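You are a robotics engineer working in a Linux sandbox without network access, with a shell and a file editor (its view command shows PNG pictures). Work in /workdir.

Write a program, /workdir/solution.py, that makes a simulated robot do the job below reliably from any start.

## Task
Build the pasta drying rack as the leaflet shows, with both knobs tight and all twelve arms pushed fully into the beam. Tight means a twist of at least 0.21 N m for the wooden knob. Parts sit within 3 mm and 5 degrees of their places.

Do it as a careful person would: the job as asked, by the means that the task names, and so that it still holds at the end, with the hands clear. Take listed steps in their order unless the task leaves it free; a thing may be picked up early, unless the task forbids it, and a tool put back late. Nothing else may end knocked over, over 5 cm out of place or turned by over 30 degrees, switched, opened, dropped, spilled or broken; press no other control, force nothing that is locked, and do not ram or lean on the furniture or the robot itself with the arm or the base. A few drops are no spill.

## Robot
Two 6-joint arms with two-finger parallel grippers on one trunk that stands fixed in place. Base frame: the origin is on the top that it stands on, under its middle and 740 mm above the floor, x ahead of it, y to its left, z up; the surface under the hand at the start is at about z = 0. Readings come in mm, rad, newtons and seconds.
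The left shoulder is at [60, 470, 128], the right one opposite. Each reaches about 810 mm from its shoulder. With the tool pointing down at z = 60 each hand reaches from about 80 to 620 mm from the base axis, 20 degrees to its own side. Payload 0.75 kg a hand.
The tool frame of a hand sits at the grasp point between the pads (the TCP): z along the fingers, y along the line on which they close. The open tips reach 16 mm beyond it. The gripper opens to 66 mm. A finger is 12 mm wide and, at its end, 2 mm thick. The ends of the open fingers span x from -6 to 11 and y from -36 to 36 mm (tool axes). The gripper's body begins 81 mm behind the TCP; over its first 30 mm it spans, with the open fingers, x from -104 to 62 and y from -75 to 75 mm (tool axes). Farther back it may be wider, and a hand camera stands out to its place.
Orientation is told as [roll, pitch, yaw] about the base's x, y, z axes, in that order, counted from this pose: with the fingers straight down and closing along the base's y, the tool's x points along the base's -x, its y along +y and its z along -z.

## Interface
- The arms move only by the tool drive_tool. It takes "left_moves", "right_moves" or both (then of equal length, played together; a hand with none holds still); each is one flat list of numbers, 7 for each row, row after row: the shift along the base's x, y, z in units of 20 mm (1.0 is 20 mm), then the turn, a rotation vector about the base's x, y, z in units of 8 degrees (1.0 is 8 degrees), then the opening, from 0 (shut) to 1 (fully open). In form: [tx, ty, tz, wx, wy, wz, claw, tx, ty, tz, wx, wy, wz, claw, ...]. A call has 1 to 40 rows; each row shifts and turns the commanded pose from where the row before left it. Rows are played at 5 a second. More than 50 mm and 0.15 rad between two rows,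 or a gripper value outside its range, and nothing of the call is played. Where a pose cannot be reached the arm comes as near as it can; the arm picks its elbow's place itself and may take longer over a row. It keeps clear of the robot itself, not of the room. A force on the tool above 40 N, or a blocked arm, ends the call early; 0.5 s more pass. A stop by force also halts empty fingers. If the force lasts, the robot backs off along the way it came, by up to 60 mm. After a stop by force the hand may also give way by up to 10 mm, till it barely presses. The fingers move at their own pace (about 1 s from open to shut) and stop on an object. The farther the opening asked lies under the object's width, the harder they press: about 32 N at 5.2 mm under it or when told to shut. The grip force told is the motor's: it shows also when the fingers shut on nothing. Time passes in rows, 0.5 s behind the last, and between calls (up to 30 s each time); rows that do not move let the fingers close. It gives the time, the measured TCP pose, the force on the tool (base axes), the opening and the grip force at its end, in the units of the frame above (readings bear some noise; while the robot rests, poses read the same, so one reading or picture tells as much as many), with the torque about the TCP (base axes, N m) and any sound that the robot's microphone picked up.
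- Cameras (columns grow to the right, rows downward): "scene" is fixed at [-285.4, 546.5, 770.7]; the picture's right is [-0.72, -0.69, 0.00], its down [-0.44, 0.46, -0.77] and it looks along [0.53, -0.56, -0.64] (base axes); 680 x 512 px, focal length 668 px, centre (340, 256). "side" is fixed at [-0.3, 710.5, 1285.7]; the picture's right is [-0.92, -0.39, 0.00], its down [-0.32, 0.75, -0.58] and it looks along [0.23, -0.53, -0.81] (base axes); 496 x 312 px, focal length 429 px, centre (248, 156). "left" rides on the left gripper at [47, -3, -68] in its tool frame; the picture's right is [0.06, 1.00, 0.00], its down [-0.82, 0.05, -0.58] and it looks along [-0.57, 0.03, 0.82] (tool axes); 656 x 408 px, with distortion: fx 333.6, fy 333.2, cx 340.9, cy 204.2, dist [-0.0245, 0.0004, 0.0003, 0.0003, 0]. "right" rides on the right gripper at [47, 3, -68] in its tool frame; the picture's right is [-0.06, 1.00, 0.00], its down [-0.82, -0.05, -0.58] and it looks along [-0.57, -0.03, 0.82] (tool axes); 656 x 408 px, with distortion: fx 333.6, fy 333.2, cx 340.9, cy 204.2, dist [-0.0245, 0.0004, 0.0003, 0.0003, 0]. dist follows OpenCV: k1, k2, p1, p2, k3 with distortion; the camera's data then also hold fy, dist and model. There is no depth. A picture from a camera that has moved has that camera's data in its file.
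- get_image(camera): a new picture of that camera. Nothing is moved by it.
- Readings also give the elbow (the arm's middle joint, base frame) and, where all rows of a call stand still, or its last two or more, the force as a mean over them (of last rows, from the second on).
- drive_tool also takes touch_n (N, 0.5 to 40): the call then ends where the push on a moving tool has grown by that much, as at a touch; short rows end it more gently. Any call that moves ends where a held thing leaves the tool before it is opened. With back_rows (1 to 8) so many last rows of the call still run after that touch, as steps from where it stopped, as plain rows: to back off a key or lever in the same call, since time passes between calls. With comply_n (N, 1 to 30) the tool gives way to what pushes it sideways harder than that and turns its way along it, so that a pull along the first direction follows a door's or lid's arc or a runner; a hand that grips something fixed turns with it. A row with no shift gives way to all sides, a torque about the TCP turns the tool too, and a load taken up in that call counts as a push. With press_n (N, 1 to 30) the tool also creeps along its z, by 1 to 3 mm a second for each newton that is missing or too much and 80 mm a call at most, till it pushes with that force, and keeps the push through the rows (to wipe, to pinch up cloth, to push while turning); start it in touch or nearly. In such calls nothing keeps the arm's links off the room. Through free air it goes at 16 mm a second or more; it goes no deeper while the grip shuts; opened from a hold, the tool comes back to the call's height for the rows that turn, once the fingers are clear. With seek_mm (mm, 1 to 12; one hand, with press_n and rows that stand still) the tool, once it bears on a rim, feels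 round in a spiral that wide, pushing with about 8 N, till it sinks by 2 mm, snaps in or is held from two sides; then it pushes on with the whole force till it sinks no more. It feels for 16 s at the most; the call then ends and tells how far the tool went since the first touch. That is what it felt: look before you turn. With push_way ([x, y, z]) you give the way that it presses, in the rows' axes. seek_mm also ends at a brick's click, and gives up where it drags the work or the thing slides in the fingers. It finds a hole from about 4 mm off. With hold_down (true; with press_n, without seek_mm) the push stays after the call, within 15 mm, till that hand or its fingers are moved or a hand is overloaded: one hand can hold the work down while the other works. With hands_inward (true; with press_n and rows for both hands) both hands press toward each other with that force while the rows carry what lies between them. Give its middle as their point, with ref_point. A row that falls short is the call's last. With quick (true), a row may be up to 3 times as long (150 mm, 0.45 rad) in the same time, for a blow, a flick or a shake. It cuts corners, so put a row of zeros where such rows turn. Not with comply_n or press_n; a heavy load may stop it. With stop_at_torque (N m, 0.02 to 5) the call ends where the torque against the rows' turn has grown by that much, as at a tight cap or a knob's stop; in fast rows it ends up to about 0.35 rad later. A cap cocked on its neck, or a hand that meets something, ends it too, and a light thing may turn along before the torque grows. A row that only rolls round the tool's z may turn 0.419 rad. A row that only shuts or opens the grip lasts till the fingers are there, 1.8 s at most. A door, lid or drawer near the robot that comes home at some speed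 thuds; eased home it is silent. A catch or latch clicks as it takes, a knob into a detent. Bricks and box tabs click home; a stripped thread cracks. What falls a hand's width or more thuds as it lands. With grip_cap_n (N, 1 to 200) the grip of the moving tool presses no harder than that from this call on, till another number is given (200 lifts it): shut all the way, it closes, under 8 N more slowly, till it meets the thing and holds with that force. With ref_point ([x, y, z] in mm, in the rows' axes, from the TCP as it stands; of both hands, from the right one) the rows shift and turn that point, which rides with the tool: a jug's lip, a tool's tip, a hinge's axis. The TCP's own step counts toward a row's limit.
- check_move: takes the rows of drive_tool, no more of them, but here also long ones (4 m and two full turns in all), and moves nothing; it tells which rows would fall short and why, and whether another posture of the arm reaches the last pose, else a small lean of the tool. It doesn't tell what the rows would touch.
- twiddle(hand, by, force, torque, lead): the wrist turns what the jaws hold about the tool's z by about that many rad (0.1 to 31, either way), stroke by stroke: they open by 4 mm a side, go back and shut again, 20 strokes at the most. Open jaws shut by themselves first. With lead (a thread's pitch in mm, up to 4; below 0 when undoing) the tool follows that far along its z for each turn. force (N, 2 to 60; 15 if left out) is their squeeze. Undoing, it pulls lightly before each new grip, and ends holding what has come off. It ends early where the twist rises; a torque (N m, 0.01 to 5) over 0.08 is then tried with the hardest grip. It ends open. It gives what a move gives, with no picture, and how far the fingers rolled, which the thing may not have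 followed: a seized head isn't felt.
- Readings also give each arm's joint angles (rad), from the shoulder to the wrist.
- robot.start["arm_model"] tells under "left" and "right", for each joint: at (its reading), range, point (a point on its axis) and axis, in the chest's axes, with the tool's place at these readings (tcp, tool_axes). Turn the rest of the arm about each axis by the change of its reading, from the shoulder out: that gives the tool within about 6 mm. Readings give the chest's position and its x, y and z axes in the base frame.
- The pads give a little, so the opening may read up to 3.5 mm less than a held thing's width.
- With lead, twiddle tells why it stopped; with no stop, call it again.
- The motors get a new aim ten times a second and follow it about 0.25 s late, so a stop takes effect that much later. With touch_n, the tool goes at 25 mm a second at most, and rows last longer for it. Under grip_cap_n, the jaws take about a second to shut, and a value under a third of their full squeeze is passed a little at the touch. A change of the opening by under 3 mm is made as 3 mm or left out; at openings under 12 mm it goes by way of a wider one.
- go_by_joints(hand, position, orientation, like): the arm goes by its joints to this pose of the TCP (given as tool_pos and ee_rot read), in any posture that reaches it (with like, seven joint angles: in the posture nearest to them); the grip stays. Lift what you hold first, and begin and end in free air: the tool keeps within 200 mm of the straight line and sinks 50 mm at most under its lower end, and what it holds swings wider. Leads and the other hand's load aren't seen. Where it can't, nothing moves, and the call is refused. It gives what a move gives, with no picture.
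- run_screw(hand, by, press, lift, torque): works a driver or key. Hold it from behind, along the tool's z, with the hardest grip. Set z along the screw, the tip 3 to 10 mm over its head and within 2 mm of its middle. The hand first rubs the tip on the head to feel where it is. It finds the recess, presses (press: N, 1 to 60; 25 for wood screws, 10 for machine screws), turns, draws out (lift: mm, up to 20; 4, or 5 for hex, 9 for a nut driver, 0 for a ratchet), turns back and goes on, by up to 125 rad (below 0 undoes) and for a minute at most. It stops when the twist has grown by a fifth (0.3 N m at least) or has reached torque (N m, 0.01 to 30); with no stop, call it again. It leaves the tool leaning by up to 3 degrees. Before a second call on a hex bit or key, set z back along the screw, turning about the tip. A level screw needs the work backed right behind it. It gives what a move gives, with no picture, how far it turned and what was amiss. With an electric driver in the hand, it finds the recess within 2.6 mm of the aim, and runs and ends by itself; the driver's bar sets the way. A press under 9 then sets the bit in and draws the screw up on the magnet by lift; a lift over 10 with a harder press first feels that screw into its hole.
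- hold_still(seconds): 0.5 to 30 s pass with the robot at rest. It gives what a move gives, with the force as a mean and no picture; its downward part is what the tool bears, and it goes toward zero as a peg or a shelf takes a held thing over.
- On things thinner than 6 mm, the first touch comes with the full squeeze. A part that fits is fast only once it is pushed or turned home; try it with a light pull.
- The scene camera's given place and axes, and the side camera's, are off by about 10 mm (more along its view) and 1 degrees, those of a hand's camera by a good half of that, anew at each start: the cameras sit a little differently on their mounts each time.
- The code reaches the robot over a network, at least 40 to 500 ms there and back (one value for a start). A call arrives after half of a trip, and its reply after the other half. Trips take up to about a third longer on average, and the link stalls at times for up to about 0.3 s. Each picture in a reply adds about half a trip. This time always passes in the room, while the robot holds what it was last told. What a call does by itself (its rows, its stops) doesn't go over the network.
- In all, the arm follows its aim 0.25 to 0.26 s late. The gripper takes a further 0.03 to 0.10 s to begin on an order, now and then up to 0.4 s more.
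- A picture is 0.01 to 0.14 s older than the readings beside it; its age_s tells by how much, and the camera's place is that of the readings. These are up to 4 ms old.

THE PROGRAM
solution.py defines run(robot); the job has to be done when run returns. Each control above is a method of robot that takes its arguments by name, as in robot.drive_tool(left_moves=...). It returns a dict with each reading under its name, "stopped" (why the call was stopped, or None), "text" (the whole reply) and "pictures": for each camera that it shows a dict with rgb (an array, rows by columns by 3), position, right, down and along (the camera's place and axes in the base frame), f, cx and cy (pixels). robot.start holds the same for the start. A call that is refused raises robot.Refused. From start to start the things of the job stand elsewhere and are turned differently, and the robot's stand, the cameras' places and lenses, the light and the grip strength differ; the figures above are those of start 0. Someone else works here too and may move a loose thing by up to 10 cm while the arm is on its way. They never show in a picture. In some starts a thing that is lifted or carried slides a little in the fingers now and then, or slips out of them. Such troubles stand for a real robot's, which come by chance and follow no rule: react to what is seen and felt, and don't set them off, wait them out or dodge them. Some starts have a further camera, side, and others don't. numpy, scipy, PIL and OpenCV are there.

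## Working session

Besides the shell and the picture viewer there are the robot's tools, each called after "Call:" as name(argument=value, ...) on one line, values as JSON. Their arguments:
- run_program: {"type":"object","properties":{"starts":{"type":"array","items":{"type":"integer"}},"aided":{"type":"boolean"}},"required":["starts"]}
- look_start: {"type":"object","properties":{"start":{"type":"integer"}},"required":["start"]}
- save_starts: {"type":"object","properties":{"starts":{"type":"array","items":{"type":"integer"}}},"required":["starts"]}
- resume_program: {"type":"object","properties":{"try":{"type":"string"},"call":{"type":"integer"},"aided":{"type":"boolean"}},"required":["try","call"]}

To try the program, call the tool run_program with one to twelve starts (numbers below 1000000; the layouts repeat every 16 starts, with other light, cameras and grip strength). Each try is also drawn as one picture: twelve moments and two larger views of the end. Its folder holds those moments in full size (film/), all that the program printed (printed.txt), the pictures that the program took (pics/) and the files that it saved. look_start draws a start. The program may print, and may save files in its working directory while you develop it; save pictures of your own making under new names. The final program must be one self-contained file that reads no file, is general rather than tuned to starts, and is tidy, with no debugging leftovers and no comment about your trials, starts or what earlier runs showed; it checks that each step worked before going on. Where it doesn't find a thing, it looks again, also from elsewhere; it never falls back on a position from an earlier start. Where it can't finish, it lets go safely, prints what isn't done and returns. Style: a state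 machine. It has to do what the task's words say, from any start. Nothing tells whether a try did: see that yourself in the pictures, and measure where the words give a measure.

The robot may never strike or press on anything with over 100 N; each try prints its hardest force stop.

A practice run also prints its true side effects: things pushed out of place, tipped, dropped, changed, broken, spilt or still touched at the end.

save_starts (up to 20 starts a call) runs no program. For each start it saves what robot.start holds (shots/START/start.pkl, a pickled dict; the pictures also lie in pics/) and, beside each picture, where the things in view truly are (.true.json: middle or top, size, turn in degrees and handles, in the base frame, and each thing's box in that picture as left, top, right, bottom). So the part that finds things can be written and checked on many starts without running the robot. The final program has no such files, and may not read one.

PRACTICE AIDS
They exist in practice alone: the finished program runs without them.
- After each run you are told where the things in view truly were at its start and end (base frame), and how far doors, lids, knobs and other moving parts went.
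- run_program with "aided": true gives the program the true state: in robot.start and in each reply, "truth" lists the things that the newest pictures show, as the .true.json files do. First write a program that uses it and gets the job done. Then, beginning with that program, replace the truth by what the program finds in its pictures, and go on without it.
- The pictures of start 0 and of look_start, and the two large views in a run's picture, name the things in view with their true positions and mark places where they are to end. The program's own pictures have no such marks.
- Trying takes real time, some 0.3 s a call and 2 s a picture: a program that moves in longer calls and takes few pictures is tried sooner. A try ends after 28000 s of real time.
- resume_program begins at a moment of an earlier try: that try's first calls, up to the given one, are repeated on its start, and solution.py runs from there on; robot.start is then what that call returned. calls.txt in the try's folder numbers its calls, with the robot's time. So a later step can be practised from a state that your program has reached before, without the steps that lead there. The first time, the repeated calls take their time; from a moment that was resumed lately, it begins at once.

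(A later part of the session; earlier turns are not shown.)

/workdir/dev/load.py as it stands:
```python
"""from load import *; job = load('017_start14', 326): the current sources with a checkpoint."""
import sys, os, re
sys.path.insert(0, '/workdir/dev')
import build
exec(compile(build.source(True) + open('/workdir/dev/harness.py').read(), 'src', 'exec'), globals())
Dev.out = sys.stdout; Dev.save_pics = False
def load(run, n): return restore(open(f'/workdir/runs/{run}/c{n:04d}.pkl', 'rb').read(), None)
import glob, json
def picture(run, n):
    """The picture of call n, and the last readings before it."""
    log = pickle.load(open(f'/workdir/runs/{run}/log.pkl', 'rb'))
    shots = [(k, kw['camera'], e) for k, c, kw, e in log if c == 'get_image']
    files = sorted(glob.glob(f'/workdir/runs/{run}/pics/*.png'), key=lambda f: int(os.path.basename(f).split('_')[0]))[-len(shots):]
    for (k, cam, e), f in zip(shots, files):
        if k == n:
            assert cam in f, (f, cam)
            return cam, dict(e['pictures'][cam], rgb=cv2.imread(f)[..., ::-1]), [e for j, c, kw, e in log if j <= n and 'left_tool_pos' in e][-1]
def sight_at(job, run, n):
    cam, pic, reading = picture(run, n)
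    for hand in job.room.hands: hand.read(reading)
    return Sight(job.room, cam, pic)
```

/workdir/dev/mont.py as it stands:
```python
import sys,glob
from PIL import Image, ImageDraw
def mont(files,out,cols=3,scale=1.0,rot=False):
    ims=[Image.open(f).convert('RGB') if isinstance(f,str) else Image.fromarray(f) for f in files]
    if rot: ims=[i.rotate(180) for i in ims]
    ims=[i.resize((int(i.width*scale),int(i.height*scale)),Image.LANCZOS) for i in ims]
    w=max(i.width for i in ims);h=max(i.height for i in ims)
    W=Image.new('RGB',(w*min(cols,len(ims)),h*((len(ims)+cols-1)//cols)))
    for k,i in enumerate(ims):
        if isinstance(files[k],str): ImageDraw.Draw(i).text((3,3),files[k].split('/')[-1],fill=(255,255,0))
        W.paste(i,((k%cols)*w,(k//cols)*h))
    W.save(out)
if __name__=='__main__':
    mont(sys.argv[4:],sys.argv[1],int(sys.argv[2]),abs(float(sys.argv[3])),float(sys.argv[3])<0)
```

```bash
cd /workdir && cat src/j_plan.py src/i_motion.py
```

```text
from i_motion import *  # dev
from itertools import product


# ---------------------------------------------------------------- choosing grasps and places

WIDTHS = {'foot': 30, 'post': 30, 'beam': 40, 'knob': 28, 'arm': 10}
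SYMMETRIES = {'foot': [pose(rz(k * np.pi)) for k in range(2)],
              'post': [pose(rx(k * np.pi / 2)) for k in range(4)],
              'beam': [pose(rz(k * np.pi) @ rx(j * np.pi)) for k in range(2) for j in range(2)],
              'knob': [pose(rz(k * np.pi / 4)) for k in range(8)],
              'arm': [pose(rz(k * np.pi) @ rx(j * np.pi / 12)) for k in range(2) for j in range(24)]}
BACKS = {'foot': (0, 0, 15), 'post': (100, 0, 0), 'beam': (0, 0, 13)}   # where parts are pushed home
FINGERTIPS = np.array([3.5, 0, 16])
WORK_PLACE = pose(rz(6 * DEG), (235, -85, 15))   # with its base here, both hands reach all of the rack
BEAM_Z = 228.0
STANDOFF = 70.0   # mm from which a hand looks at what it is about to take


class Seat:
    """A part's place in the rack: pose T in the axes of its holder, entered along `way` for `depth` mm."""

    def __init__(self, kind, holder, T, way, depth):
        self.kind, self.holder, self.T, self.way, self.depth = kind, holder, T, way, depth
        self.part, self.hand, self.grasp, self.tight, self.done = None, None, None, False, False
        self.troubles, self.mends, self.detours = [], 0, 0

    @property
    def rest(self):
        """How the part lies once it is let go. An arm droops by the play of its hole."""
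        return self.T @ shift(-66) @ pose(ry(3.5 * DEG)) @ shift(66) if self.kind == 'arm' else self.T

    @property
    def face(self):
        """The middle of the face that enters, in the part's axes."""
        return shift(*ENTRIES[self.kind][0])


def seats():
    """The rack's seats in the order of the leaflet."""
    out = [Seat('foot', 'base', pose(rz(np.pi / 2), (x, 0, 0)), -EZ, 15) for x in (SLOT_X, -SLOT_X)]
    out += [Seat('post', 'base', pose(ry(-np.pi / 2), (x, 0, 115)), -EZ, TENON) for x in (POST_X, -POST_X)]
    out += [Seat('beam', 'base', shift(z=BEAM_Z), -EZ, STUD)]
    out += [Seat('knob', 'beam', shift(x, 0, 24), -EZ, STUD - 26) for x in (POST_X, -POST_X)]
    out += [Seat('arm', 'beam', pose(rz(side * np.pi / 2), (x, side * 77, 0)), -side * EY, 18)
            for side in (1, -1) for x in ARM_XS]
    return out


def rack_at(T):
    """The shapes and poses of the rack's large parts, with its base at T."""
    return [(SHAPES['base'], T)] + [(SHAPES[seat.kind], T @ seat.T) for seat in seats() if seat.holder == 'base']


class Plan:
    """Which hand takes which part, with its tool where in the part's axes, and where the part is to go.

    Very near its stand or far from it, a hand may have to come with a cant, by which it rolls the part."""

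    def __init__(self, hand, part, grasp, goal, cost, cant=0):
        self.hand, self.part, self.grasp, self.goal, self.cost = hand, part, grasp, goal, cost
        self.cant = pose(rx(cant * DEG))

    def __lt__(self, other):
        return self.cost < other.cost

    def __bool__(self):
        return bool(np.isfinite(self.cost))


NO_PLAN = Plan(None, None, np.eye(4), None, np.inf)


# The arms are far less exact than the fits are tight. So a part is tilted till one corner or edge of it dips into
# the seat with room to spare, led sideways against the seat's wall, and only then set straight.
# For each kind: the middle of the face that enters, the corner that leads, the ways round that this can be done, and
# the steps: where that corner is (mm, z out of the seat), how the part is tilted (degrees), how it is pushed (N).
ENTRIES = {
    'foot': ((0, 0, 0), (15, 35, 0), (0, 180), [
        ((-4, 5, 17), (-5, 12, 0), (0, 0, 0)),
        ((-4, 5, 6), (-5, 12, 0), (0, 0, 0)),
        ((-4, -1.5, 6), (-5, 12, 0), (0, 0, 0)),
        ((-4, -1.5, -3.5), (0, 12, 0), (0, 0, 0)),
        ((2, 1.5, -3.5), (0, 12, 0), (0.2, 0, 0)),
        ((2.5, -1, -3.5), (0, 12, 0), (0.2, 0, 0)),
        ((3, -1, -3.5), (-1, 0, 0), (0.2, 0, -0.5)),
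        ((1.5, 0, -3.5), (0, 0, 2), (0, 0, -1)),
        ((1, 0, -3.5), (0, 0, -2), (0, 0, -1)),
        ((0.5, 0, -5), (0, 0, 0), (0, 0, -3))]),
    'post': ((-100 - TENON, 0, 0), (10, 10, 0), (0, 90, 180, 270), [
        ((-4, -4, 9), (-12, 12, 0), (0, 0, 0)),
        ((-4, -4, -4), (-12, 12, 0), (0, 0, 0)),
        ((2.5, 2.5, -4.5), (-12, 12, 0), (0.15, 0.15, -0.3)),
        ((3, 3, -4), (0, 0, 0), (0.15, 0.15, -0.3)),
        ((1.5, 1.5, -4), (0, 0, 3), (0, 0, -1)),
        ((1, 1, -4), (0, 0, -3), (0, 0, -1)),
        ((0, 0, -6), (0, 0, 0), (0, 0, -2))]),
    'beam': ((0, 0, -13), (4, 0, 0), (90, 270), [
        ((2.5, 0, 9), (0, 20, 0), (0, 0, 0)),
        ((2.5, 0, -1.5), (0, 20, 0), (0, 0, -1)),
        ((0.5, 2, -1.5), (0, 20, 0), (0, 0, -1)),
        ((-2.5, -2, -2), (0, 20, 0), (-0.2, 0, -1)),
        ((-6, 0, -2), (0, 20, 0), (-0.3, 0, -1)),
        ((-6, 0, -3), (0, 0, 0), (-0.3, 0, -1)),
        ((-5, 0, -3.5), (0, 0, 2), (0, 0, -1)),
        ((-5, 0, -3.5), (0, 0, -2), (0, 0, -1)),
        ((0, 0, -6), (0, 0, 0), (0, 0, -2))]),
    'knob': ((0, 0, -11), (4, 0, 0), range(0, 360, 45), [
        ((2.5, 0, 9), (0, 15, 0), (0, 0, 0)),
        ((2.5, 0, -1), (0, 15, 0), (0, 0, -1)),
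        ((0.5, 1.5, -1), (0, 15, 0), (0, 0, -1)),
        ((-2, -1.5, -1.5), (0, 15, 0), (-0.2, 0, -1)),
        ((-5, 0, -1.5), (0, 15, 0), (-0.2, 0, -1)),
        ((-5, 0, -2), (0, 0, 0), (-0.2, 0, -1)),
        ((0, 0, -4), (0, 0, 0), (0, 0, -2))]),
    'arm': ((-75, 0, 0), (5, 0, 0), (90,), [
        ((-3, 0, 9), (0, 15, 0), (0, 0, 0)),
        ((-3, 0, -3), (0, 15, 0), (0, 0, -1)),
        ((-1, 1.5, -4), (0, 15, 0), (0, 0, -1)),
        ((1, -1.5, -4), (0, 15, 0), (0.2, 0, -1)),
        ((2, 0, -4), (0, 15, 0), (0.2, 0, -1)),
        ((2, 0, -5), (0, 0, 0), (0.2, 0, -1)),
        ((0, 0, -8), (0, 0, 0), (0, 0, -2))])}


class Entry:
    """One way round of leading a held part into its seat."""

    def __init__(self, room, plan, seat, turn):
        self.hand, self.part, self.goal, self.seat, self.depth = plan.hand, plan.part, plan.goal, seat, seat.depth
        self.holder, self.posts = room.all(seat.holder)[0], room.all('post')
        self.eyes, self.untouched = [self.hand], None
        face, corner, _, self.steps = ENTRIES[seat.kind]
        axes = frame(-seat.way, EY if seat.way[2] else -EZ) @ rz(turn * DEG)
        self.home = pose(axes, apply(seat.T, face)) @ shift(*corner)
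        self.corner = inv(plan.goal) @ self.home

    @property
    def mouth(self):
        """Where the leading corner enters the seat. The beam has to meet the studs, however the posts lean."""
        T = self.holder.world
        if self.part.kind == 'beam':
            near, far = sorted((apply(post.T, (100 + STUD, 0, 0)) for post in self.posts), key=lambda tip: tip[0])
            T = T @ pose(rz((far - near)[1] / (2 * POST_X)), (far + near) * [0.5, 0.5, 0])
        return T @ self.home @ shift(z=self.depth)

    @property
    def yielded(self):
        """How far the seat has given way since the part first touched it."""
        return max(-between(self.untouched, self.mouth)[2], 0)

    @property
    def point(self):
        """The leading corner in the tool's axes."""
        return (self.part.T @ self.corner)[:3, 3]

    @property
    def hover(self):
        """The tool's pose before the entry. An arm is held high, or the fingers would hide the beam."""
        return self.tool((-25, 0, 20) if self.part.kind == 'arm' else (0, 0, 30), self.steps[0][1])

    def tool(self, place, tilt=(0, 0, 0)):
        return self.mouth @ pose(rmat(np.multiply(tilt, DEG)), place) @ inv(self.part.T @ self.corner)

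    def push(self, force):
        return self.mouth[:3, :3] @ force

    def offset(self):
        """Where the leading corner is, from the mouth of the seat."""
        return between(self.mouth, self.part.world @ self.corner)

    def sunk(self):
        """How deep the part is in its seat. For the beam, the stud counts that is less far in."""
        offset = self.offset()
        return -offset[2] - (POST_X * abs(offset[3]) if self.part.kind == 'beam' else 0)


def jaws(width):
    """How wide the fingers stand before they close on something of this width."""
    return min(width + 18, 2.2 * width)


def grasp_at(x, z, lean, pad):
    """The tool pose from above that leans along x and has the spot `pad` mm along its fingers at (x, 0, z)."""
    return pose(ry(np.pi - lean * DEG), (x, 0, z)) @ shift(-3, 0, -pad)


def grasps(kind, T, makeshift=False):
    """The ways to take a part that lies at T: tool poses in the part's axes, and what speaks against each.

    Makeshift ones, with the very tips and also off its middle, only serve to lay it elsewhere."""
    ways = []
    if kind == 'knob':
        sides = [pose(rz(turn * DEG), EZ) for turn in range(0, 360, 30)] + [pose(rx(k * np.pi / 2), 3 * EZ) for k in (-1, 1)]
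        tools = np.array([side @ grasp_at(0, 0, lean, 10 + 2 * makeshift) @ shift(3) for side in sides for lean in range(0, 360, 15)])
        return tools, norm((T @ tools)[:, :3, 2] + EZ, axis=1) * 2 + np.where(np.abs(T @ tools)[:, 2, 1] < 0.3, 0, np.inf)
    if kind == 'arm':
        pads = (13,) if makeshift or T[2, 3] < 13 else (9, 12)
        for x, lean, pad in product((20, 8, -4) + (55, 62) * makeshift, (35, 28, 20) + (50, 10, 0, -20) * makeshift, pads):
            cost = abs(lean - 35) / 30 + min(abs(x - 20), 24) / 15 + (pad - 9) / 6
            ways.append((grasp_at(x, max(5 + (lean > 35) / 2 - T[2, 3], 0), lean, pad), cost))
    else:
        pad = 13 if makeshift else {'foot': 12, 'post': 8, 'beam': 9}[kind]
        for face, off, lean in product(range(4), (0,) + (-25, 25, -55, 55) * makeshift, range(-50, 51, 10)):
            height = 0
            if kind == 'foot' and face == 0:   # so high that the fingertips stay out of the slot
                height = 9 if makeshift else 11.3 + min(abs(lean), 35) / 14
            if kind != 'foot' or face == 0 or abs(off) > 50:   # clear of a foot's notch
                ways.append((pose(rx(face * np.pi / 2)) @ grasp_at(off, height, lean, pad), (lean / 40) ** 2 + abs(off) / 20))
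    tools, costs = map(np.array, zip(*ways))
    return np.concatenate([tools, pose(rz(np.pi)) @ tools]), np.tile(costs, 2)


class Planner:
    """Weighs what the hands can reach. An arm that is idle is taken to make way."""

    def __init__(self, room):
        self.room = room

    def rack_is_handy(self):
        trip = between(self.room.base.world, WORK_PLACE)
        return norm(trip * [1, 1, 0, 0, 0, 110]) < 16

    def holder(self, seat):
        """The pose that a seat's holder has, or will have when the seat's turn comes."""
        part = self.room.all(seat.holder)[0]
        if seat.holder == 'beam' and part.seat is None:
            return WORK_PLACE @ shift(z=BEAM_Z)
        return WORK_PLACE if seat.kind == 'beam' and not self.rack_is_handy() else part.world

    def strain(self, hand, tools, aways, solids, gap):
        """The cost of working at each tool pose and of coming from the pose beside it; infinite where that can't be."""
        q, away = hand.posture(tools), hand.posture(aways)
        free = np.minimum(leeway(q), leeway(away))
        reach = 2 * np.maximum(1.15 - q[:, 2], 0) + np.maximum(10 - stand_off(q), 0) / 4
        cost = np.where((free > 0) & (np.abs(q - away).max(1) < 0.9), 0.04 / (np.abs(free) + 0.05) + reach, np.inf)
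        for T in self.room.shunned:
            cost += 2.5 * np.exp(-(((tools - T) * [3.5, 3.5, 3.5, 0.04]) ** 2).sum((1, 2)))
        able = np.isfinite(cost)
        if able.any():
            centres, radii = hand.balls(q[able], gap)
            room = np.minimum(solids.distance(centres, radii), solids.distance(*hand.balls(away[able], gap)) - 4)
            room[(centres[..., 2] - radii).min(1) < 0] = -1
            cost[able] += np.where(room > 0, 6 / (np.abs(room) + 3), np.inf)
        return cost

    def taking(self, hand, part, tools, to_come=()):
        """The cost of taking a part with the tool at each of these poses, once the shapes to come are there too."""
        solids, stack = self.room.obstacles([part], table=False).shapes(to_come), tools.reshape(-1, 4, 4)
        cost = np.full(len(stack), np.inf)
        able = stack[:, 2, 2] < -0.55
        cost[able] = self.strain(hand, stack[able], stack[able] @ shift(z=-STANDOFF), solids, jaws(WIDTHS[part.kind]))
        return cost.reshape(tools.shape[:-2])

    def canting(self, hand, part, choices, makeshift=False):
        """For each grasp, the least cost of taking the part where it lies, and the cant that this needs."""
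        most = {'arm': 45, 'knob': 0}.get(part.kind, 15 * makeshift)
        cants = np.arange(-most, most + 1, 7.5 if part.kind == 'arm' else 15)
        tools = np.array([part.world @ pose(rx(cant * DEG)) @ choices for cant in cants])
        cost = self.taking(hand, part, tools) + 2.5 * (cants[:, None] / max(most, 1)) ** 2
        return cost.min(0), cants[cost.argmin(0)]

    def fitting(self, hand, part, seat, choices):
        """For each grasp, the cost of bringing the part to the seat, and which way round it then sits."""
        holder, turns = self.holder(seat), np.array(SYMMETRIES[part.kind])
        tools = ((holder @ seat.T @ turns)[None] @ choices[:, None]).reshape(-1, 4, 4)
        aways = shift(*(holder[:3, :3] @ seat.way * -(seat.depth + (8 if part.kind == 'knob' else 30)))) @ tools
        down = -tools[:, 2, 2]
        if part.kind == 'post':
            cost = np.where(down > -0.05, 3 * np.abs(down - 0.45) + 0.8 * (tools[:, 2, 0] < 0), np.inf)
        elif part.kind == 'knob':
            cost = np.where(down > 0.995, (hand.posture(tools)[:, 5] + 3) / 3, np.inf)   # a long first stroke catches the thread
        elif part.kind == 'arm':
            forward = tools[:, :3, 2] @ (holder[:3, :3] @ seat.way)
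            cost = np.where((forward > 0) & (down > 0.45), 2 * tools[:, 2, 1] ** 2, np.inf)
        else:
            cost = np.where(down > 0.5, 0.0, np.inf)
        able = np.isfinite(cost)
        if able.any():
            solids = self.room.obstacles([part, self.room.all(seat.holder)[0]], table=False)
            cost[able] += self.strain(hand, tools[able], aways[able], solids, WIDTHS[part.kind] + 8)
        cost = cost.reshape(len(choices), -1)
        return cost.min(1), seat.T @ turns[cost.argmin(1)]

    def direct(self, part, seat):
        """The best plan that takes a part to its seat with one hand, if there is any."""
        choices, own = grasps(part.kind, part.world)
        best = NO_PLAN
        for hand in self.room.hands:
            cost, cants = self.canting(hand, part, choices)
            able = np.nonzero(np.isfinite(cost))[0]
            if len(able):
                more, goals = self.fitting(hand, part, seat, choices[able])
                total = (own + cost)[able] + more
                k = total.argmin()
                best = min(best, Plan(hand, part, choices[able[k]], goals[k], total[k], cants[able[k]]))
        return best

    def entries(self, plan, seat):
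        """The ways round in which the hand can lead its load into the seat, the easiest first."""
        holder = self.room.all(seat.holder)[0]
        solids, ranked = self.room.obstacles([plan.part, holder], table=False), []
        for turn in ENTRIES[seat.kind][2]:
            entry = Entry(self.room, plan, seat, turn)
            tools = np.array([entry.tool(*entry.steps[0][:2]), entry.tool((0, 0, 3))])
            ranked.append((self.strain(plan.hand, tools, np.array([entry.hover] * 2), solids, plan.hand.gap).sum(), turn, entry))
        return [entry for cost, _, entry in sorted(ranked) if np.isfinite(cost)]

    def poking(self, seat):
        """The best plan that pushes a part down in its seat with the fingertips."""
        T = self.holder(seat) @ seat.T
        tools = np.array([pose(rz(heading(self.room.base.world) + k * np.pi / 2) @ ry(np.pi + lean * DEG), apply(T, BACKS[seat.kind]))
                          @ shift(*-FINGERTIPS) for lean in (0, 15, -15, 30, -30) for k in range(4)])
        solids, plans = self.room.obstacles([seat.part, self.room.all(seat.holder)[0]], table=False), []
        for hand in self.room.hands:
            cost = (self.strain(hand, tools, shift(z=60) @ tools, solids, 14) + 0.03 * np.arange(len(tools))
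                    + travel(hand.posture(tools), hand.q) / 400)
            plans.append(Plan(hand, seat.part, inv(T) @ tools[cost.argmin()], seat.T, cost.min()))
        return min(plans)

    def dragging(self, goal):
        """The best plan that slides the rack, held low by a post, to a pose of its base."""
        base, plans = self.room.base, []
        for post in self.room.all('post'):
            choices = np.array([inv(post.T) @ shift(post.T[0, 3], 0, 48) @ pose(frame(rz(turn) @ ry(slope * DEG)[:, 0], -rz(turn)[:, 1]))
                                @ shift(-3, 0, -4) for turn in np.arange(4) * np.pi / 2 for slope in (15, 25, 35)])
            solids = self.room.obstacles([post], table=False)
            for hand in self.room.hands:
                tools = [T @ post.T @ choices for T in (base.world, goal)]
                cost = (self.strain(hand, tools[0], tools[0] @ shift(z=-STANDOFF), solids, 48)
                        + self.strain(hand, tools[1], tools[1] @ shift(z=-STANDOFF), self.room.fixtures(), OPEN)
                        + travel(*map(hand.posture, tools)) / 200)
                plans.append(Plan(hand, post, choices[cost.argmin()], goal, cost.min()))
        return min(plans)

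    def course(self, kind):
        """The poses that the rack's base has from now till parts of this kind are fitted."""
        T = self.room.base.world
        if kind in ('foot', 'post') or self.rack_is_handy():
            return [T]
        return [T @ step(t * between(T, WORK_PLACE)) for t in np.linspace(0, 1, 5)]

    def rests(self, part):
        """How a part may be laid down. One that lies on the wrong side gets a quarter turn, to be taken from another."""
        up = part.world[2, :3]
        if part.kind in ('foot', 'beam') and max(abs(up[0]), up[2]) < 0.7:
            return [pose(ry(side * np.pi / 2), (0, 0, SIZES[part.kind][0] / 2)) for side in (1, -1)]
        if part.kind == 'knob' and up[2] < 0.7:
            return RESTS['knob'][:2]
        return [RESTS[part.kind][part.kind == 'arm']]

    def spots(self, part, rest):
        """Poses at which a part could be laid down, and how cramped or remote each is."""
        solids = self.room.obstacles([part], table=False)
        for where in self.course(part.kind):
            solids.shapes(rack_at(where))
        for where, low, high in self.room.trays:
            solids.box((-45, low, -19), (45, high, 0), where)
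        grid = np.mgrid[60:500:20, -440:300:20, 0:360:30].reshape(3, -1).T
        spots = np.array([pose(rz(turn * DEG), (x, y, 0)) @ rest for x, y, turn in grid])
        balls = part.shape.balls()
        centres = balls[:, :3] @ np.swapaxes(spots[:, :3, :3], 1, 2) + spots[:, None, :3, 3]
        room = np.minimum(solids.distance(centres, balls[:, 3]), centres[..., 0].min(1) - 10)
        cost = 30 / np.maximum(room, 1) + norm(grid[:, :2] - (220, -60), axis=1) / 600
        return spots[room > 14], cost[room > 14]

    def aside(self, part, rest, seat):
        """The best plan that lays a part down out of the rack's way, from where it can be brought to the seat."""
        spots, cramp = self.spots(part, rest)
        if not len(spots):
            return NO_PLAN
        pick = np.argsort(cramp + np.random.default_rng(0).uniform(0, 1, len(spots)))[:400]
        spots, cramp, onward = spots[pick], cramp[pick], np.inf
        choices, own = grasps(part.kind, rest)
        own[(rest @ choices)[:, 2, 2] > -0.55] = np.inf
        for hand in self.room.hands:
            if part.kind == 'knob' and rest[2, 2] < 0.7:   # it has yet to be stood up
                cost = own + np.where(choices[:, 2, 2] < -0.55, 5, np.inf)
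            else:
                cost = own + self.fitting(hand, part, seat, choices)[0]
            able = np.argsort(cost)[:12]
            both = cost[able] + self.taking(hand, part, spots[:, None] @ choices[able], rack_at(self.course(part.kind)[-1]))
            onward = np.minimum(onward, both.min(1))
        choices, own = grasps(part.kind, part.world, makeshift=True)
        best = NO_PLAN
        for hand in self.room.hands:
            cost, cants = self.canting(hand, part, choices, makeshift=True)
            pairs = own + cost + (cramp + onward)[:, None]
            if pairs.min() < best.cost:
                pairs[leeway(hand.posture(spots[:, None] @ choices)) < 0] = np.inf
                where, how = np.unravel_index(np.argsort(pairs, axis=None)[:2500], pairs.shape)
                total = pairs[where, how] + self.taking(hand, part, spots[where] @ choices[how])
                k = total.argmin()
                best = min(best, Plan(hand, part, choices[how[k]], spots[where[k]], total[k], cants[how[k]]))
        return best
from h_sight import *  # dev


# ---------------------------------------------------------------- moving and looking

BEST_RAY = unit([0, -0.2, 1])   # where in its picture a hand camera sees past the fingers best
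TOUCH = 27.0                    # N, more than the joints' friction ever shows


def frame(z, y):
    """The orientation with this z axis and a y axis near the given one."""
    z = unit(z)
    x = unit(np.cross(y, z))
    return np.array([x, np.cross(z, x), z]).T


class Body:
    """The robot's controls, kept in step with what is known of the room."""

    def __init__(self, robot):
        self.robot, self.room = robot, Room(robot.start)
        self.belief = self.room.belief

    def call(self, control, **arguments):
        try:
            reply = getattr(self.robot, control)(**arguments)
        except self.robot.Refused as refusal:
            raise Trouble(f'{control} was refused: {refusal}')
        for hand in self.room.hands:
            hand.read(reply)
        return reply

    def drive(self, rows):
        """Plays the rows of one hand, or equally many of both."""
        for first in range(0, max(map(len, rows.values())), 40):
            reply = self.call('drive_tool', **{f'{hand.name}_moves': sum(rows[hand][first:first + 40], []) for hand in rows})
            if reply['stopped'] or 'out of reach' in reply['text']:
                for hand in rows:
                    hand.forget_aim()
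                raise Trouble(reply['stopped'] or 'a move fell short')

    def steer(self, aims, speed):
        """Leads one hand, or both in step, through their aims."""
        least = max(len(hand.rows(aims[hand], speed, 3)) for hand in aims) if len(aims) > 1 else 0
        self.drive({hand: hand.rows(aims[hand], speed, least) for hand in aims})

    def move(self, hand, path, speed=1.0, force=None, point=(0, 0, 0)):
        before = hand.q
        self.steer({hand: hand.aims(path, force, point)}, speed)
        if force is None:
            note('  residual', hand.name, (hand.aim - hand.q - sag(hand.q) - hand.way * play(hand.q)) / DEG, hand.way, hand.q)  # dev
            hand.learn_aim(before)

    def ease(self, *hands, force=(0, 0, 0)):
        self.steer({hand: hand.easing(force) for hand in hands}, 0.25)

    def go(self, hand, goal):
        """Takes the arm to a posture, round all obstacles."""
        path = self.room.route(hand, goal)
        if not path:
            raise Trouble(f'no free way for the {hand.name} arm')
        self.move(hand, path)

    def glide(self, hand, T, speed=0.4):
        """Takes the tool straight to a pose."""
        path = hand.line(hand.tool.world, T)
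        if np.abs(np.diff(np.vstack([hand.q, path]), axis=0)).max() > 1:
            raise Trouble(f'the {hand.name} wrist cannot follow')
        self.move(hand, path[1:], speed)

    def press(self, hand, T, force=(0, 0, 0), point=(0, 0, 0), speed=0.12):
        """Steers the tool to a pose while it may be in touch with something, to bear on that with the force."""
        self.move(hand, hand.line(hand.pose_at(hand.course), T)[1:], speed, force, point)

    def settle(self, hand, T, tolerance=1.0, point=(0, 0, 0), tries=5):
        """Corrects the tool's pose till a point that rides with it is within the tolerance. Gives what is left."""
        miss = np.zeros(6)
        for left in range(tries, -1, -1):
            before, miss = miss, between(hand.tool.world @ shift(*point), T @ shift(*point))
            error = max(norm(miss[:3]), 60 * norm(miss[3:]))
            note('settle', hand, miss, T)  # dev
            if error < tolerance or not left or norm(hand.force) > TOUCH:
                return error
            overshot = miss[:3] @ before[:3] < -0.4 * before[:3] @ before[:3]
            self.move(hand, [(hand.q + hand.posture(T)) / 2 if overshot else hand.posture(T)], 0.3)

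    def roll(self, hand, angle, pace=0.4):
        """Turns the wrist alone."""
        count = int(abs(angle) / pace) + 1
        turn = fk(hand.aim)[:3, 2] * angle / count
        hand.aim, hand.course = (q + angle * np.eye(6)[5] for q in (hand.aim, hand.course))
        self.drive({hand: [hand.row(turn=turn)] * count})

    def grip(self, hand, opening):
        hand.opening = opening
        self.drive({hand: [hand.row()]})

    def photograph(self, name):
        return Sight(self.room, name, self.robot.get_image(camera=name)['pictures'][name])

    def face(self, hand, point, distance, **options):
        """Points the hand's camera at a point, if it can."""
        postures = self.vantages(hand, point, distance, **options)
        for _ in range(3):
            if len(postures):
                path = self.room.route(hand, postures[0])
                if path:
                    self.move(hand, path)
                    return True
                postures = postures[travel(postures, postures[0]) > 300]
        return False

    def vantages(self, hand, point, distance, way=-EZ, unlike=None, beside=(), marks=()):
        """Free postures, the best first, from which the camera sees the point and the marks, looking about along `way`.

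        The wrist is turned `unlike` it is in that posture, and the other arm has room for the postures `beside`."""
        rng = np.random.default_rng(1)
        ways = np.array([unit(way + rng.normal(0, scatter, 3)) for scatter in np.linspace(0, 0.6, 900)])
        ranges = distance * (1 + 0.7 * rng.uniform(size=len(ways)) ** 3)
        mount = inv(hand.camera.T @ pose(frame(BEST_RAY, EY)))
        q = hand.posture(np.array([pose(frame(d, rng.normal(size=3)), point - r * d) for d, r in zip(ways, ranges)]) @ mount)
        able = leeway(q) > 0.05
        q, ways, ranges = q[able], ways[able], ranges[able]
        cost = travel(q, hand.q) / 2500 + 1.5 * norm(ways - unit(way), axis=1) ** 2 + ranges / distance
        if unlike is not None:
            cost += np.maximum(0, 1.2 - np.abs(q - unlike)[:, 5])
        cameras = hand.pose_at(q) @ hand.camera.T
        for mark in marks:
            x, y, z = np.einsum('nij,ni->jn', cameras[:, :3, :3], mark - cameras[:, :3, 3])
            cost += 0.8 * ((np.abs(y) > 0.54 * z) | (np.abs(x) > 0.28 * z) & (y > -0.28 * z))   # cut off, or behind a finger
        solids = self.room.obstacles([hand.load]).arm(self.room.other(hand), beside)
        cost += 1.5 * (solids.distance(point - np.linspace(40, ranges, 30).T[..., None] * ways[:, None], 8.0) < 0)
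        good = solids.distance(*hand.balls(q, OPEN)) > MARGIN + 10
        return q[good][np.argsort(cost[good])]
```

```bash
cd /workdir && python3 - <<'EOF'
import glob, re, collections
d = collections.defaultdict(dict)
for f in glob.glob('runs/*/notes.txt'):
    run, s = re.findall(r'runs/(\d+)_start(\d+)', f)[0]
    if int(run) < 36: continue
    for l in open(f):
        if 'FOUND [' in l:
            a, b = l.split(']')[1].split()
            d[int(s) % 16][int(s)] = (round(float(a)), round(float(b))); break
for k in sorted(d): print(k, sorted(d[k].items()))
EOF
cat dev/replay.py; ls shots | tr '\n' ' '; python3 dev/mont.py tmp/m.png 3 1 runs/051_start77/pics/000_scene.png runs/051_start70/pics/000_scene.png runs/051_start76/pics/000_scene.png || ls runs/051_start77/pics | head -5
```

```text
0 [(16, (712, -640)), (32, (711, -636)), (48, (713, -634))]
1 [(17, (713, -630)), (33, (711, -630)), (49, (714, -636))]
2 [(18, (760, -688)), (34, (759, -686)), (50, (758, -690))]
3 [(19, (711, -634)), (35, (709, -632)), (51, (723, -636))]
4 [(20, (752, -682)), (36, (753, -684)), (68, (753, -686))]
5 [(21, (760, -684)), (37, (762, -684)), (69, (761, -684))]
6 [(22, (762, -630)), (38, (763, -630)), (70, (758, -632))]
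7 [(23, (762, -682)), (39, (762, -668)), (55, (757, -672)), (71, (758, -676))]
8 [(24, (711, -636)), (40, (641, -640)), (56, (708, -632)), (72, (708, -636))]
9 [(25, (757, -682)), (41, (760, -680)), (73, (797, -646))]
10 [(26, (761, -686)), (42, (759, -680)), (58, (753, -686)), (74, (761, -678))]
11 [(27, (755, -682)), (43, (733, -642)), (59, (745, -680)), (75, (756, -680))]
12 [(28, (757, -682)), (44, (783, -698)), (76, (756, -680))]
13 [(29, (759, -690)), (45, (757, -686)), (77, (756, -566))]
14 [(30, (759, -636)), (46, (760, -630)), (78, (760, -630))]
15 [(31, (763, -678)), (47, (764, -684)), (79, (764, -686))]
"""from replay import *; replay(run, hook): runs the current sources on a recorded try."""
from load import *
import load as L
class Over(BaseException): pass
class Tape:
    class Refused(Exception): pass
    def __init__(s, run, at=0):
        s.log = pickle.load(open(f'/workdir/runs/{run}/log.pkl', 'rb')); s.run = run
        shots = [k for k, c, kw, e in s.log if c == 'get_image']
        s.files = dict(zip(shots, sorted(glob.glob(f'/workdir/runs/{run}/pics/*.png'), key=lambda f: int(os.path.basename(f).split('_')[0]))[-len(shots):]))
        e = s.log[0][3]; s.start = dict(e, pictures={c: dict(p, rgb=cv2.imread(f'/workdir/runs/{run}/pics/000_{c}.png')[..., ::-1]) for c, p in e['pictures'].items()})
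        s.log = {k: (c, kw, e) for k, c, kw, e in s.log}; Dev.n = at
    def __getattr__(s, name):
        def f(**kw):
            Dev.n += 1
            if Dev.n not in s.log or s.log[Dev.n][0] != name or set(kw) != set(s.log[Dev.n][1]) or kw.get('camera') != s.log[Dev.n][1].get('camera'): raise Over
            e = s.log[Dev.n][2]
            return dict(e, pictures={c: dict(p, rgb=cv2.imread(s.files[Dev.n])[..., ::-1]) for c, p in e['pictures'].items()})
        return f
def states(run):
    return [(int(l.split()[0]), *l.split()[2:5]) for l in open(f'/workdir/runs/{run}/notes.txt') if l.split()[1:2] == ['STATE']]
def replay(run, n, hook, upgrade=None):
    """One state from the checkpoint at call n."""
    L.note = hook; job = load(run, n); job.robot = Tape(run, n)
    if upgrade: upgrade(job)
    try: return getattr(job, job.state)()
    except Trouble as t: return 'TROUBLE %s' % t
    except Over: return 'diverged at %d' % Dev.n
0 1 10 11 12 13 14 15 2 3 4 5 6 7 8 9 
```

View /workdir/tmp/m.png

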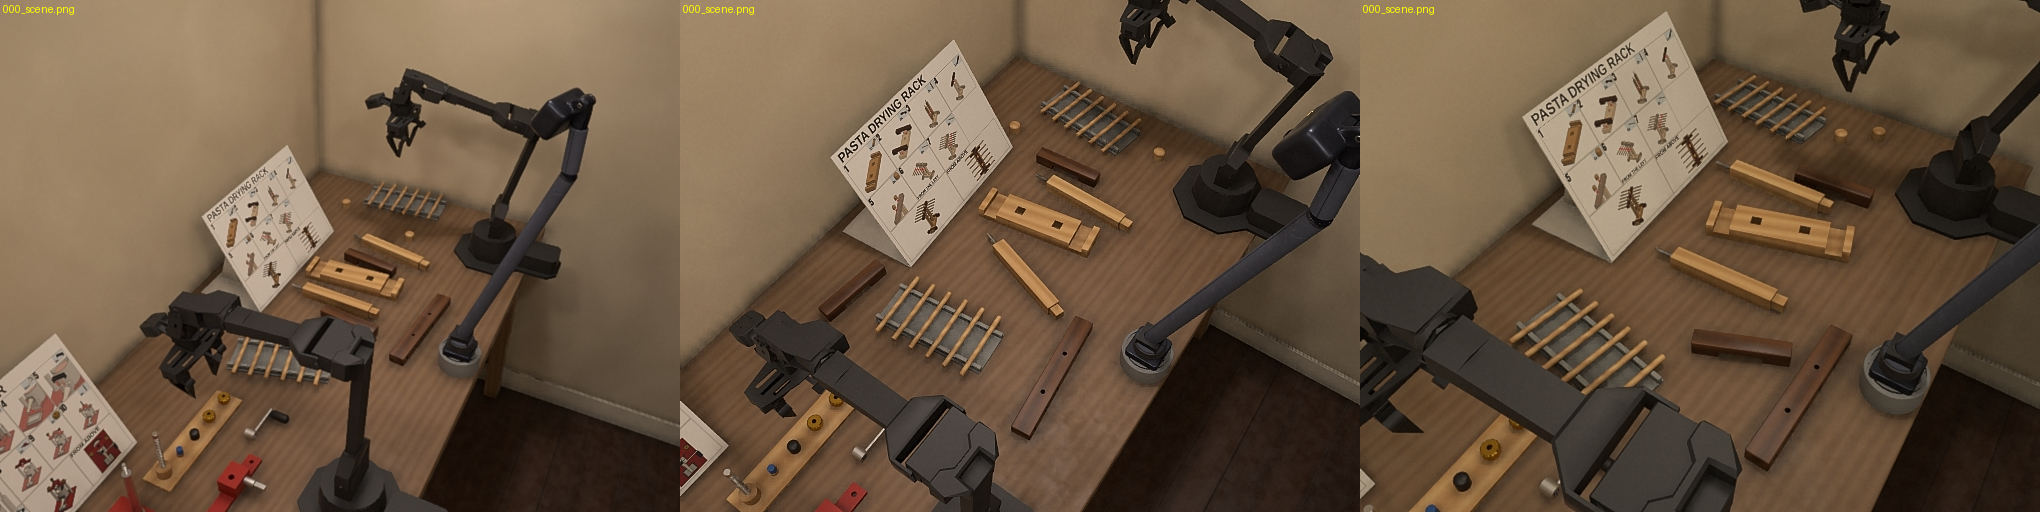

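```bash
cd /workdir && W=125 dev/g.sh 051_start70 1025 1056 'STATE|ENTER|slide|CHECK|TROUBLE|seen'; echo; W=200 dev/g.sh 051_start70 131 138 'STATE|drive'; echo; W=125 dev/g.sh 051_start76 1100 1170 'STATE [^cs]|candidate|TROUBLE'; sed -n '/^class Fit/,/^def match/p' src/c_match.py; ls runs/051_start70/v10[45]*
```

```text
1025   seen [-1.4 0.3 11.1 | -0.3 15.1 0.2]
1034   seen [-0.5 -1.5 -8.0 | 0.1 1.1 -0.6]
1034 ENTER arm [-0.5 -1.5 -8.0 | 0.1 1.1 -0.6]
1037   seen [-2.9 -2.2 -16.7 | -0.7 1.1 -0.4]
1037   slide False yielded 0.8 depth 16.7
1040   seen [-2.1 -1.0 -15.5 | 0.6 2.3 -0.5]
1040   slide False yielded 7.9 depth 15.5
1043   seen [-0.5 1.0 -14.9 | -0.3 0.9 -0.5]
1043   slide True yielded 9.2 depth 14.9
1043 STATE fasten arm 17
1046 STATE check arm 17
1049 CHECK arm False [0.0 0.0 0.0 | 0.0 0.0 0.0] short 0.0 +- 4.0 False
1051 CHECK arm False [0.0 0.0 0.0 | 0.0 0.0 0.0] short 0.0 +- 4.0 False
1053 CHECK arm False [7.2 -0.0 0.4 | 0.0 0.0 0.0] short 7.2 +- 4.0 False
1055 CHECK arm False [7.2 -0.0 0.4 | 0.0 0.0 0.0] short 7.2 +- 4.0 False
1055 TROUBLE the arm is not in its seat
1055 STATE recover arm 17

131 drive_tool {'right_moves': 17} t239.6 p[256.5, -181.9, 83.2] F[1.2, 0.3, 5.3] M[-0.21, 0.2, 0.2] gap66.1 
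133 drive_tool {'right_moves': 1} t241.4 p[255.6, -181.6, 82.0] F[0.3, -0.3, 4.1] M[-0.1, 0.32, 0.15] gap13.7 
134 drive_tool {'right_moves': 4} t242.8 p[257.5, -180.7, 64.0] F[1.8, 1.0, 4.7] M[-0.18, 0.23, 0.22] gap13.7 
135 drive_tool {'right_moves': 1} t243.8 p[257.3, -183.0, 61.6] F[2.3, 0.6, 3.1] M[-0.06, 0.3, 0.14] gap13.7 
136 drive_tool {'right_moves': 1} t244.5 p[256.5, -182.7, 61.2] F[1.3, 0.2, 0.5] M[-0.04, 0.31, 0.1] gap13.7 
137 drive_tool {'right_moves': 14} t248.1 p[254.9, -188.1, 43.5] F[2.7, 0.1, 2.4] M[0.0, 0.1, 0.03] gap13.9 stops so far: 1, the hardest at 44 N / stopped in row 14 (right hand): the force on the tool
137 STATE recover foot 1
138 drive_tool {'right_moves': 1} t248.9 p[254.9, -188.1, 43.6] F[1.7, 0.1, 1.7] M[0.02, 0.09, -0.05] gap13.9 stops so far: 1, the hardest at 44 N

1100 STATE fasten arm 17
1106 TROUBLE no hand can take the arm
1106 STATE recover arm 18
1112   candidate left arm [499. 238.  39.] s1.00 p0.99 fill 0.36  share 1.00 
1116   candidate left arm [765.  83.   5.] s0.70 p0.60 fill 1.00  share 0.83 
1116   candidate left arm [499. 238.  39.] s0.99 p0.95 fill 0.36  share 1.00 
1118   candidate left arm [765. 311.   5.] s0.82 p0.43 fill 1.00 warm 0.01 spill 0.00 lighter 0.06 share 1.00 
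1118 TROUBLE a part is nowhere to be seen: arm
1118 STATE recover arm 18
1132   candidate right arm [ 419. -703.    5.] s0.95 p0.98 fill 1.00 warm 0.33 spill 0.02 lighter -0.37 share 1.00 
1134   candidate right arm [ 466. -705.    5.] s0.97 p0.89 fill 0.88 warm 0.92 spill 0.20 lighter -1.25 share 0.76 
1136 TROUBLE a part is nowhere to be seen: arm
1136 STATE recover arm 18
1143   candidate left arm [450. 165.  39.] s0.99 p1.00 fill 0.00  share 0.91 
1151   candidate right arm [ 766. -598.   25.] s0.76 p0.45 fill 1.00  share 0.86 
1151   candidate right arm [ 356. -702.    5.] s0.87 p0.77 fill 1.00 warm 0.00 spill 0.10 lighter -0.04 share 1.00 
1153   candidate right arm [ 594. -703.    5.] s0.94 p0.92 fill 1.00 warm 0.32 spill 0.04 lighter -0.34 share 1.00 
1153   candidate right arm [ 607. -560.   19.] s1.00 p1.00 fill 1.00 warm 0.95 spill 0.01 lighter 0.38 share 1.00 FOUND
1153   candidate right arm [ 489. -703.    5.] s0.94 p0.98 fill 1.00 warm 0.61 spill 0.18 lighter -0.48 share 1.00 
1153   candidate right arm [ 224. -702.    5.] s0.83 p0.87 fill 1.00 warm 0.29 spill 0.02 lighter -0.39 share 0.92 
1153 STATE fetch arm 18
1165 STATE insert arm 18
class Fit:
    """A fitted pose T, with the measurement `rows @ xi = values` about it.

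    `support` is the share of the outline that lies on any edge, however faint. `proof` is the share that the picture
    bears out, and `ends` the same for each end in view of a long part, which alone tell a slide along it."""

    def __init__(self, T, rows=None, values=None, count=0, support=0.0, score=-np.inf):
        self.T, self.rows, self.values = T, rows, values
        self.count, self.support, self.score, self.proof, self.ends = count, support, score, 0.0, []

    def proven(self, whole, ends=0.0):
        return self.proof > whole and min(self.ends, default=1) >= ends


def root(covariance):
    values, vectors = np.linalg.eigh(covariance)
    return vectors * np.sqrt(np.maximum(values, 1e-14))


def search(view, shape, T, covariance, others, rng, keep=3):
    """The best distinct poses of an annealed random search within the covariance."""
    outline = Outline(view, shape, T, others)
    if outline.count < 8:
        return []
    pick = rng.permutation(outline.count)[:220]
    scale = root(covariance)
    motion = (outline.motion[pick] @ scale).reshape(-1, 6)
    _, sizes, axes = np.linalg.svd(motion / np.sqrt(len(pick)), full_matrices=False)
    if sizes[0] < 1.0:
        return []
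    scale, motion = scale @ axes.T, (motion @ axes.T).astype(np.float32)
    normals = outline.normals[pick]
    bins = np.round(np.arctan2(normals[:, 1], normals[:, 0]) / np.pi * View.BINS).astype(int) % View.BINS
    origin = (outline.pixels[pick] + 0.5).astype(np.float32)
    tries = rng.normal(size=(3000 if sizes[0] > 8 else 800, 6)) * np.where(sizes > 1, 1.3, 0.5)
    for reach in [r for r in (12, 6, 6, 3, 3, 1, 1) if r <= max(sizes[0], 3)]:
        pixels = (origin + (tries.astype(np.float32) @ motion.T).reshape(len(tries), -1, 2)).astype(np.int32)
        votes = view.edge_map(reach)[bins, np.clip(pixels[..., 1], 0, view.h - 1),
                                     np.clip(pixels[..., 0], 0, view.w - 1)].mean(1)
        ranked = tries[np.argsort(0.004 * (tries ** 2).sum(1) - votes)[:300]]
        best = []
        while len(ranked) and len(best) < 10:
            best.append(ranked[0])
            ranked = ranked[norm((ranked - ranked[0]) * sizes, axis=1) > max(reach, 3)]
        jitter = rng.normal(size=(len(best), 70, 6)) * np.minimum(0.5 * reach / sizes, 0.5)
        jitter[:, 0] = 0
        tries = (np.array(best)[:, None] + jitter).reshape(-1, 6)
    return [T @ step(scale @ z) for z in best[:keep]]


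def refine(view, shape, start, expected, covariance, others):
    """Draws the shape's edges onto the picture's, from a pose within a few pixels."""
    T, pull = start, np.linalg.inv(covariance)
    for reach, widths in ((7, (3.0, 2.2, 1.6)), (4, (1.5, 1.1, 0.9)), (3, (0.8, 0.7, 0.7))):
        outline = Outline(view, shape, T, others)
        if outline.count < 8:
            return Fit(T)
        places, strengths = view.edges_near(outline, reach)
        J, xi, prior = outline.jacobian, np.zeros(6), between(T, expected)
        for width in widths:
            votes = strengths ** 2 * np.exp(-0.5 * ((places - (J @ xi)[:, None]) / width) ** 2)
            total = votes.sum(1)
            aim, trust = (votes * places).sum(1) / (total + 1e-12), total / (total + 0.1)
            shared = np.bincount(outline.edge, trust)[outline.edge]
            weight = trust / (0.45 ** 2 + outline.bias ** 2 * shared)
            xi = np.linalg.solve(J.T @ (weight[:, None] * J) + pull, J.T @ (weight * aim) + pull @ prior)
        T = T @ step(xi)
    hit = (strengths * np.exp(-0.5 * (places - (J @ xi)[:, None]) ** 2 / (0.9 + 2 * outline.bias[:, None] ** 2))).max(1)
    support = float(np.minimum(hit / 0.5, 1).mean())
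    off = between(expected, T)
    fit = Fit(T, np.sqrt(weight)[:, None] * J, np.sqrt(weight) * (aim - J @ xi), outline.count, support,
              (support + hit.mean() - 0.6) * outline.count / (outline.count + 25) - 0.006 * off @ pull @ off)
    fit.outline, fit.residual, fit.trust, fit.hit = outline, aim - J @ xi, trust, hit  # dev
    return fit


def match(view, shape, expected, covariance, others=()):
runs/051_start70/v1040_right.jpg
runs/051_start70/v1042_left.jpg
runs/051_start70/v1043_right.jpg
runs/051_start70/v1049_right.jpg
runs/051_start70/v1051_right.jpg
runs/051_start70/v1053_right.jpg
runs/051_start70/v1055_right.jpg
runs/051_start70/v1058_right.jpg
```

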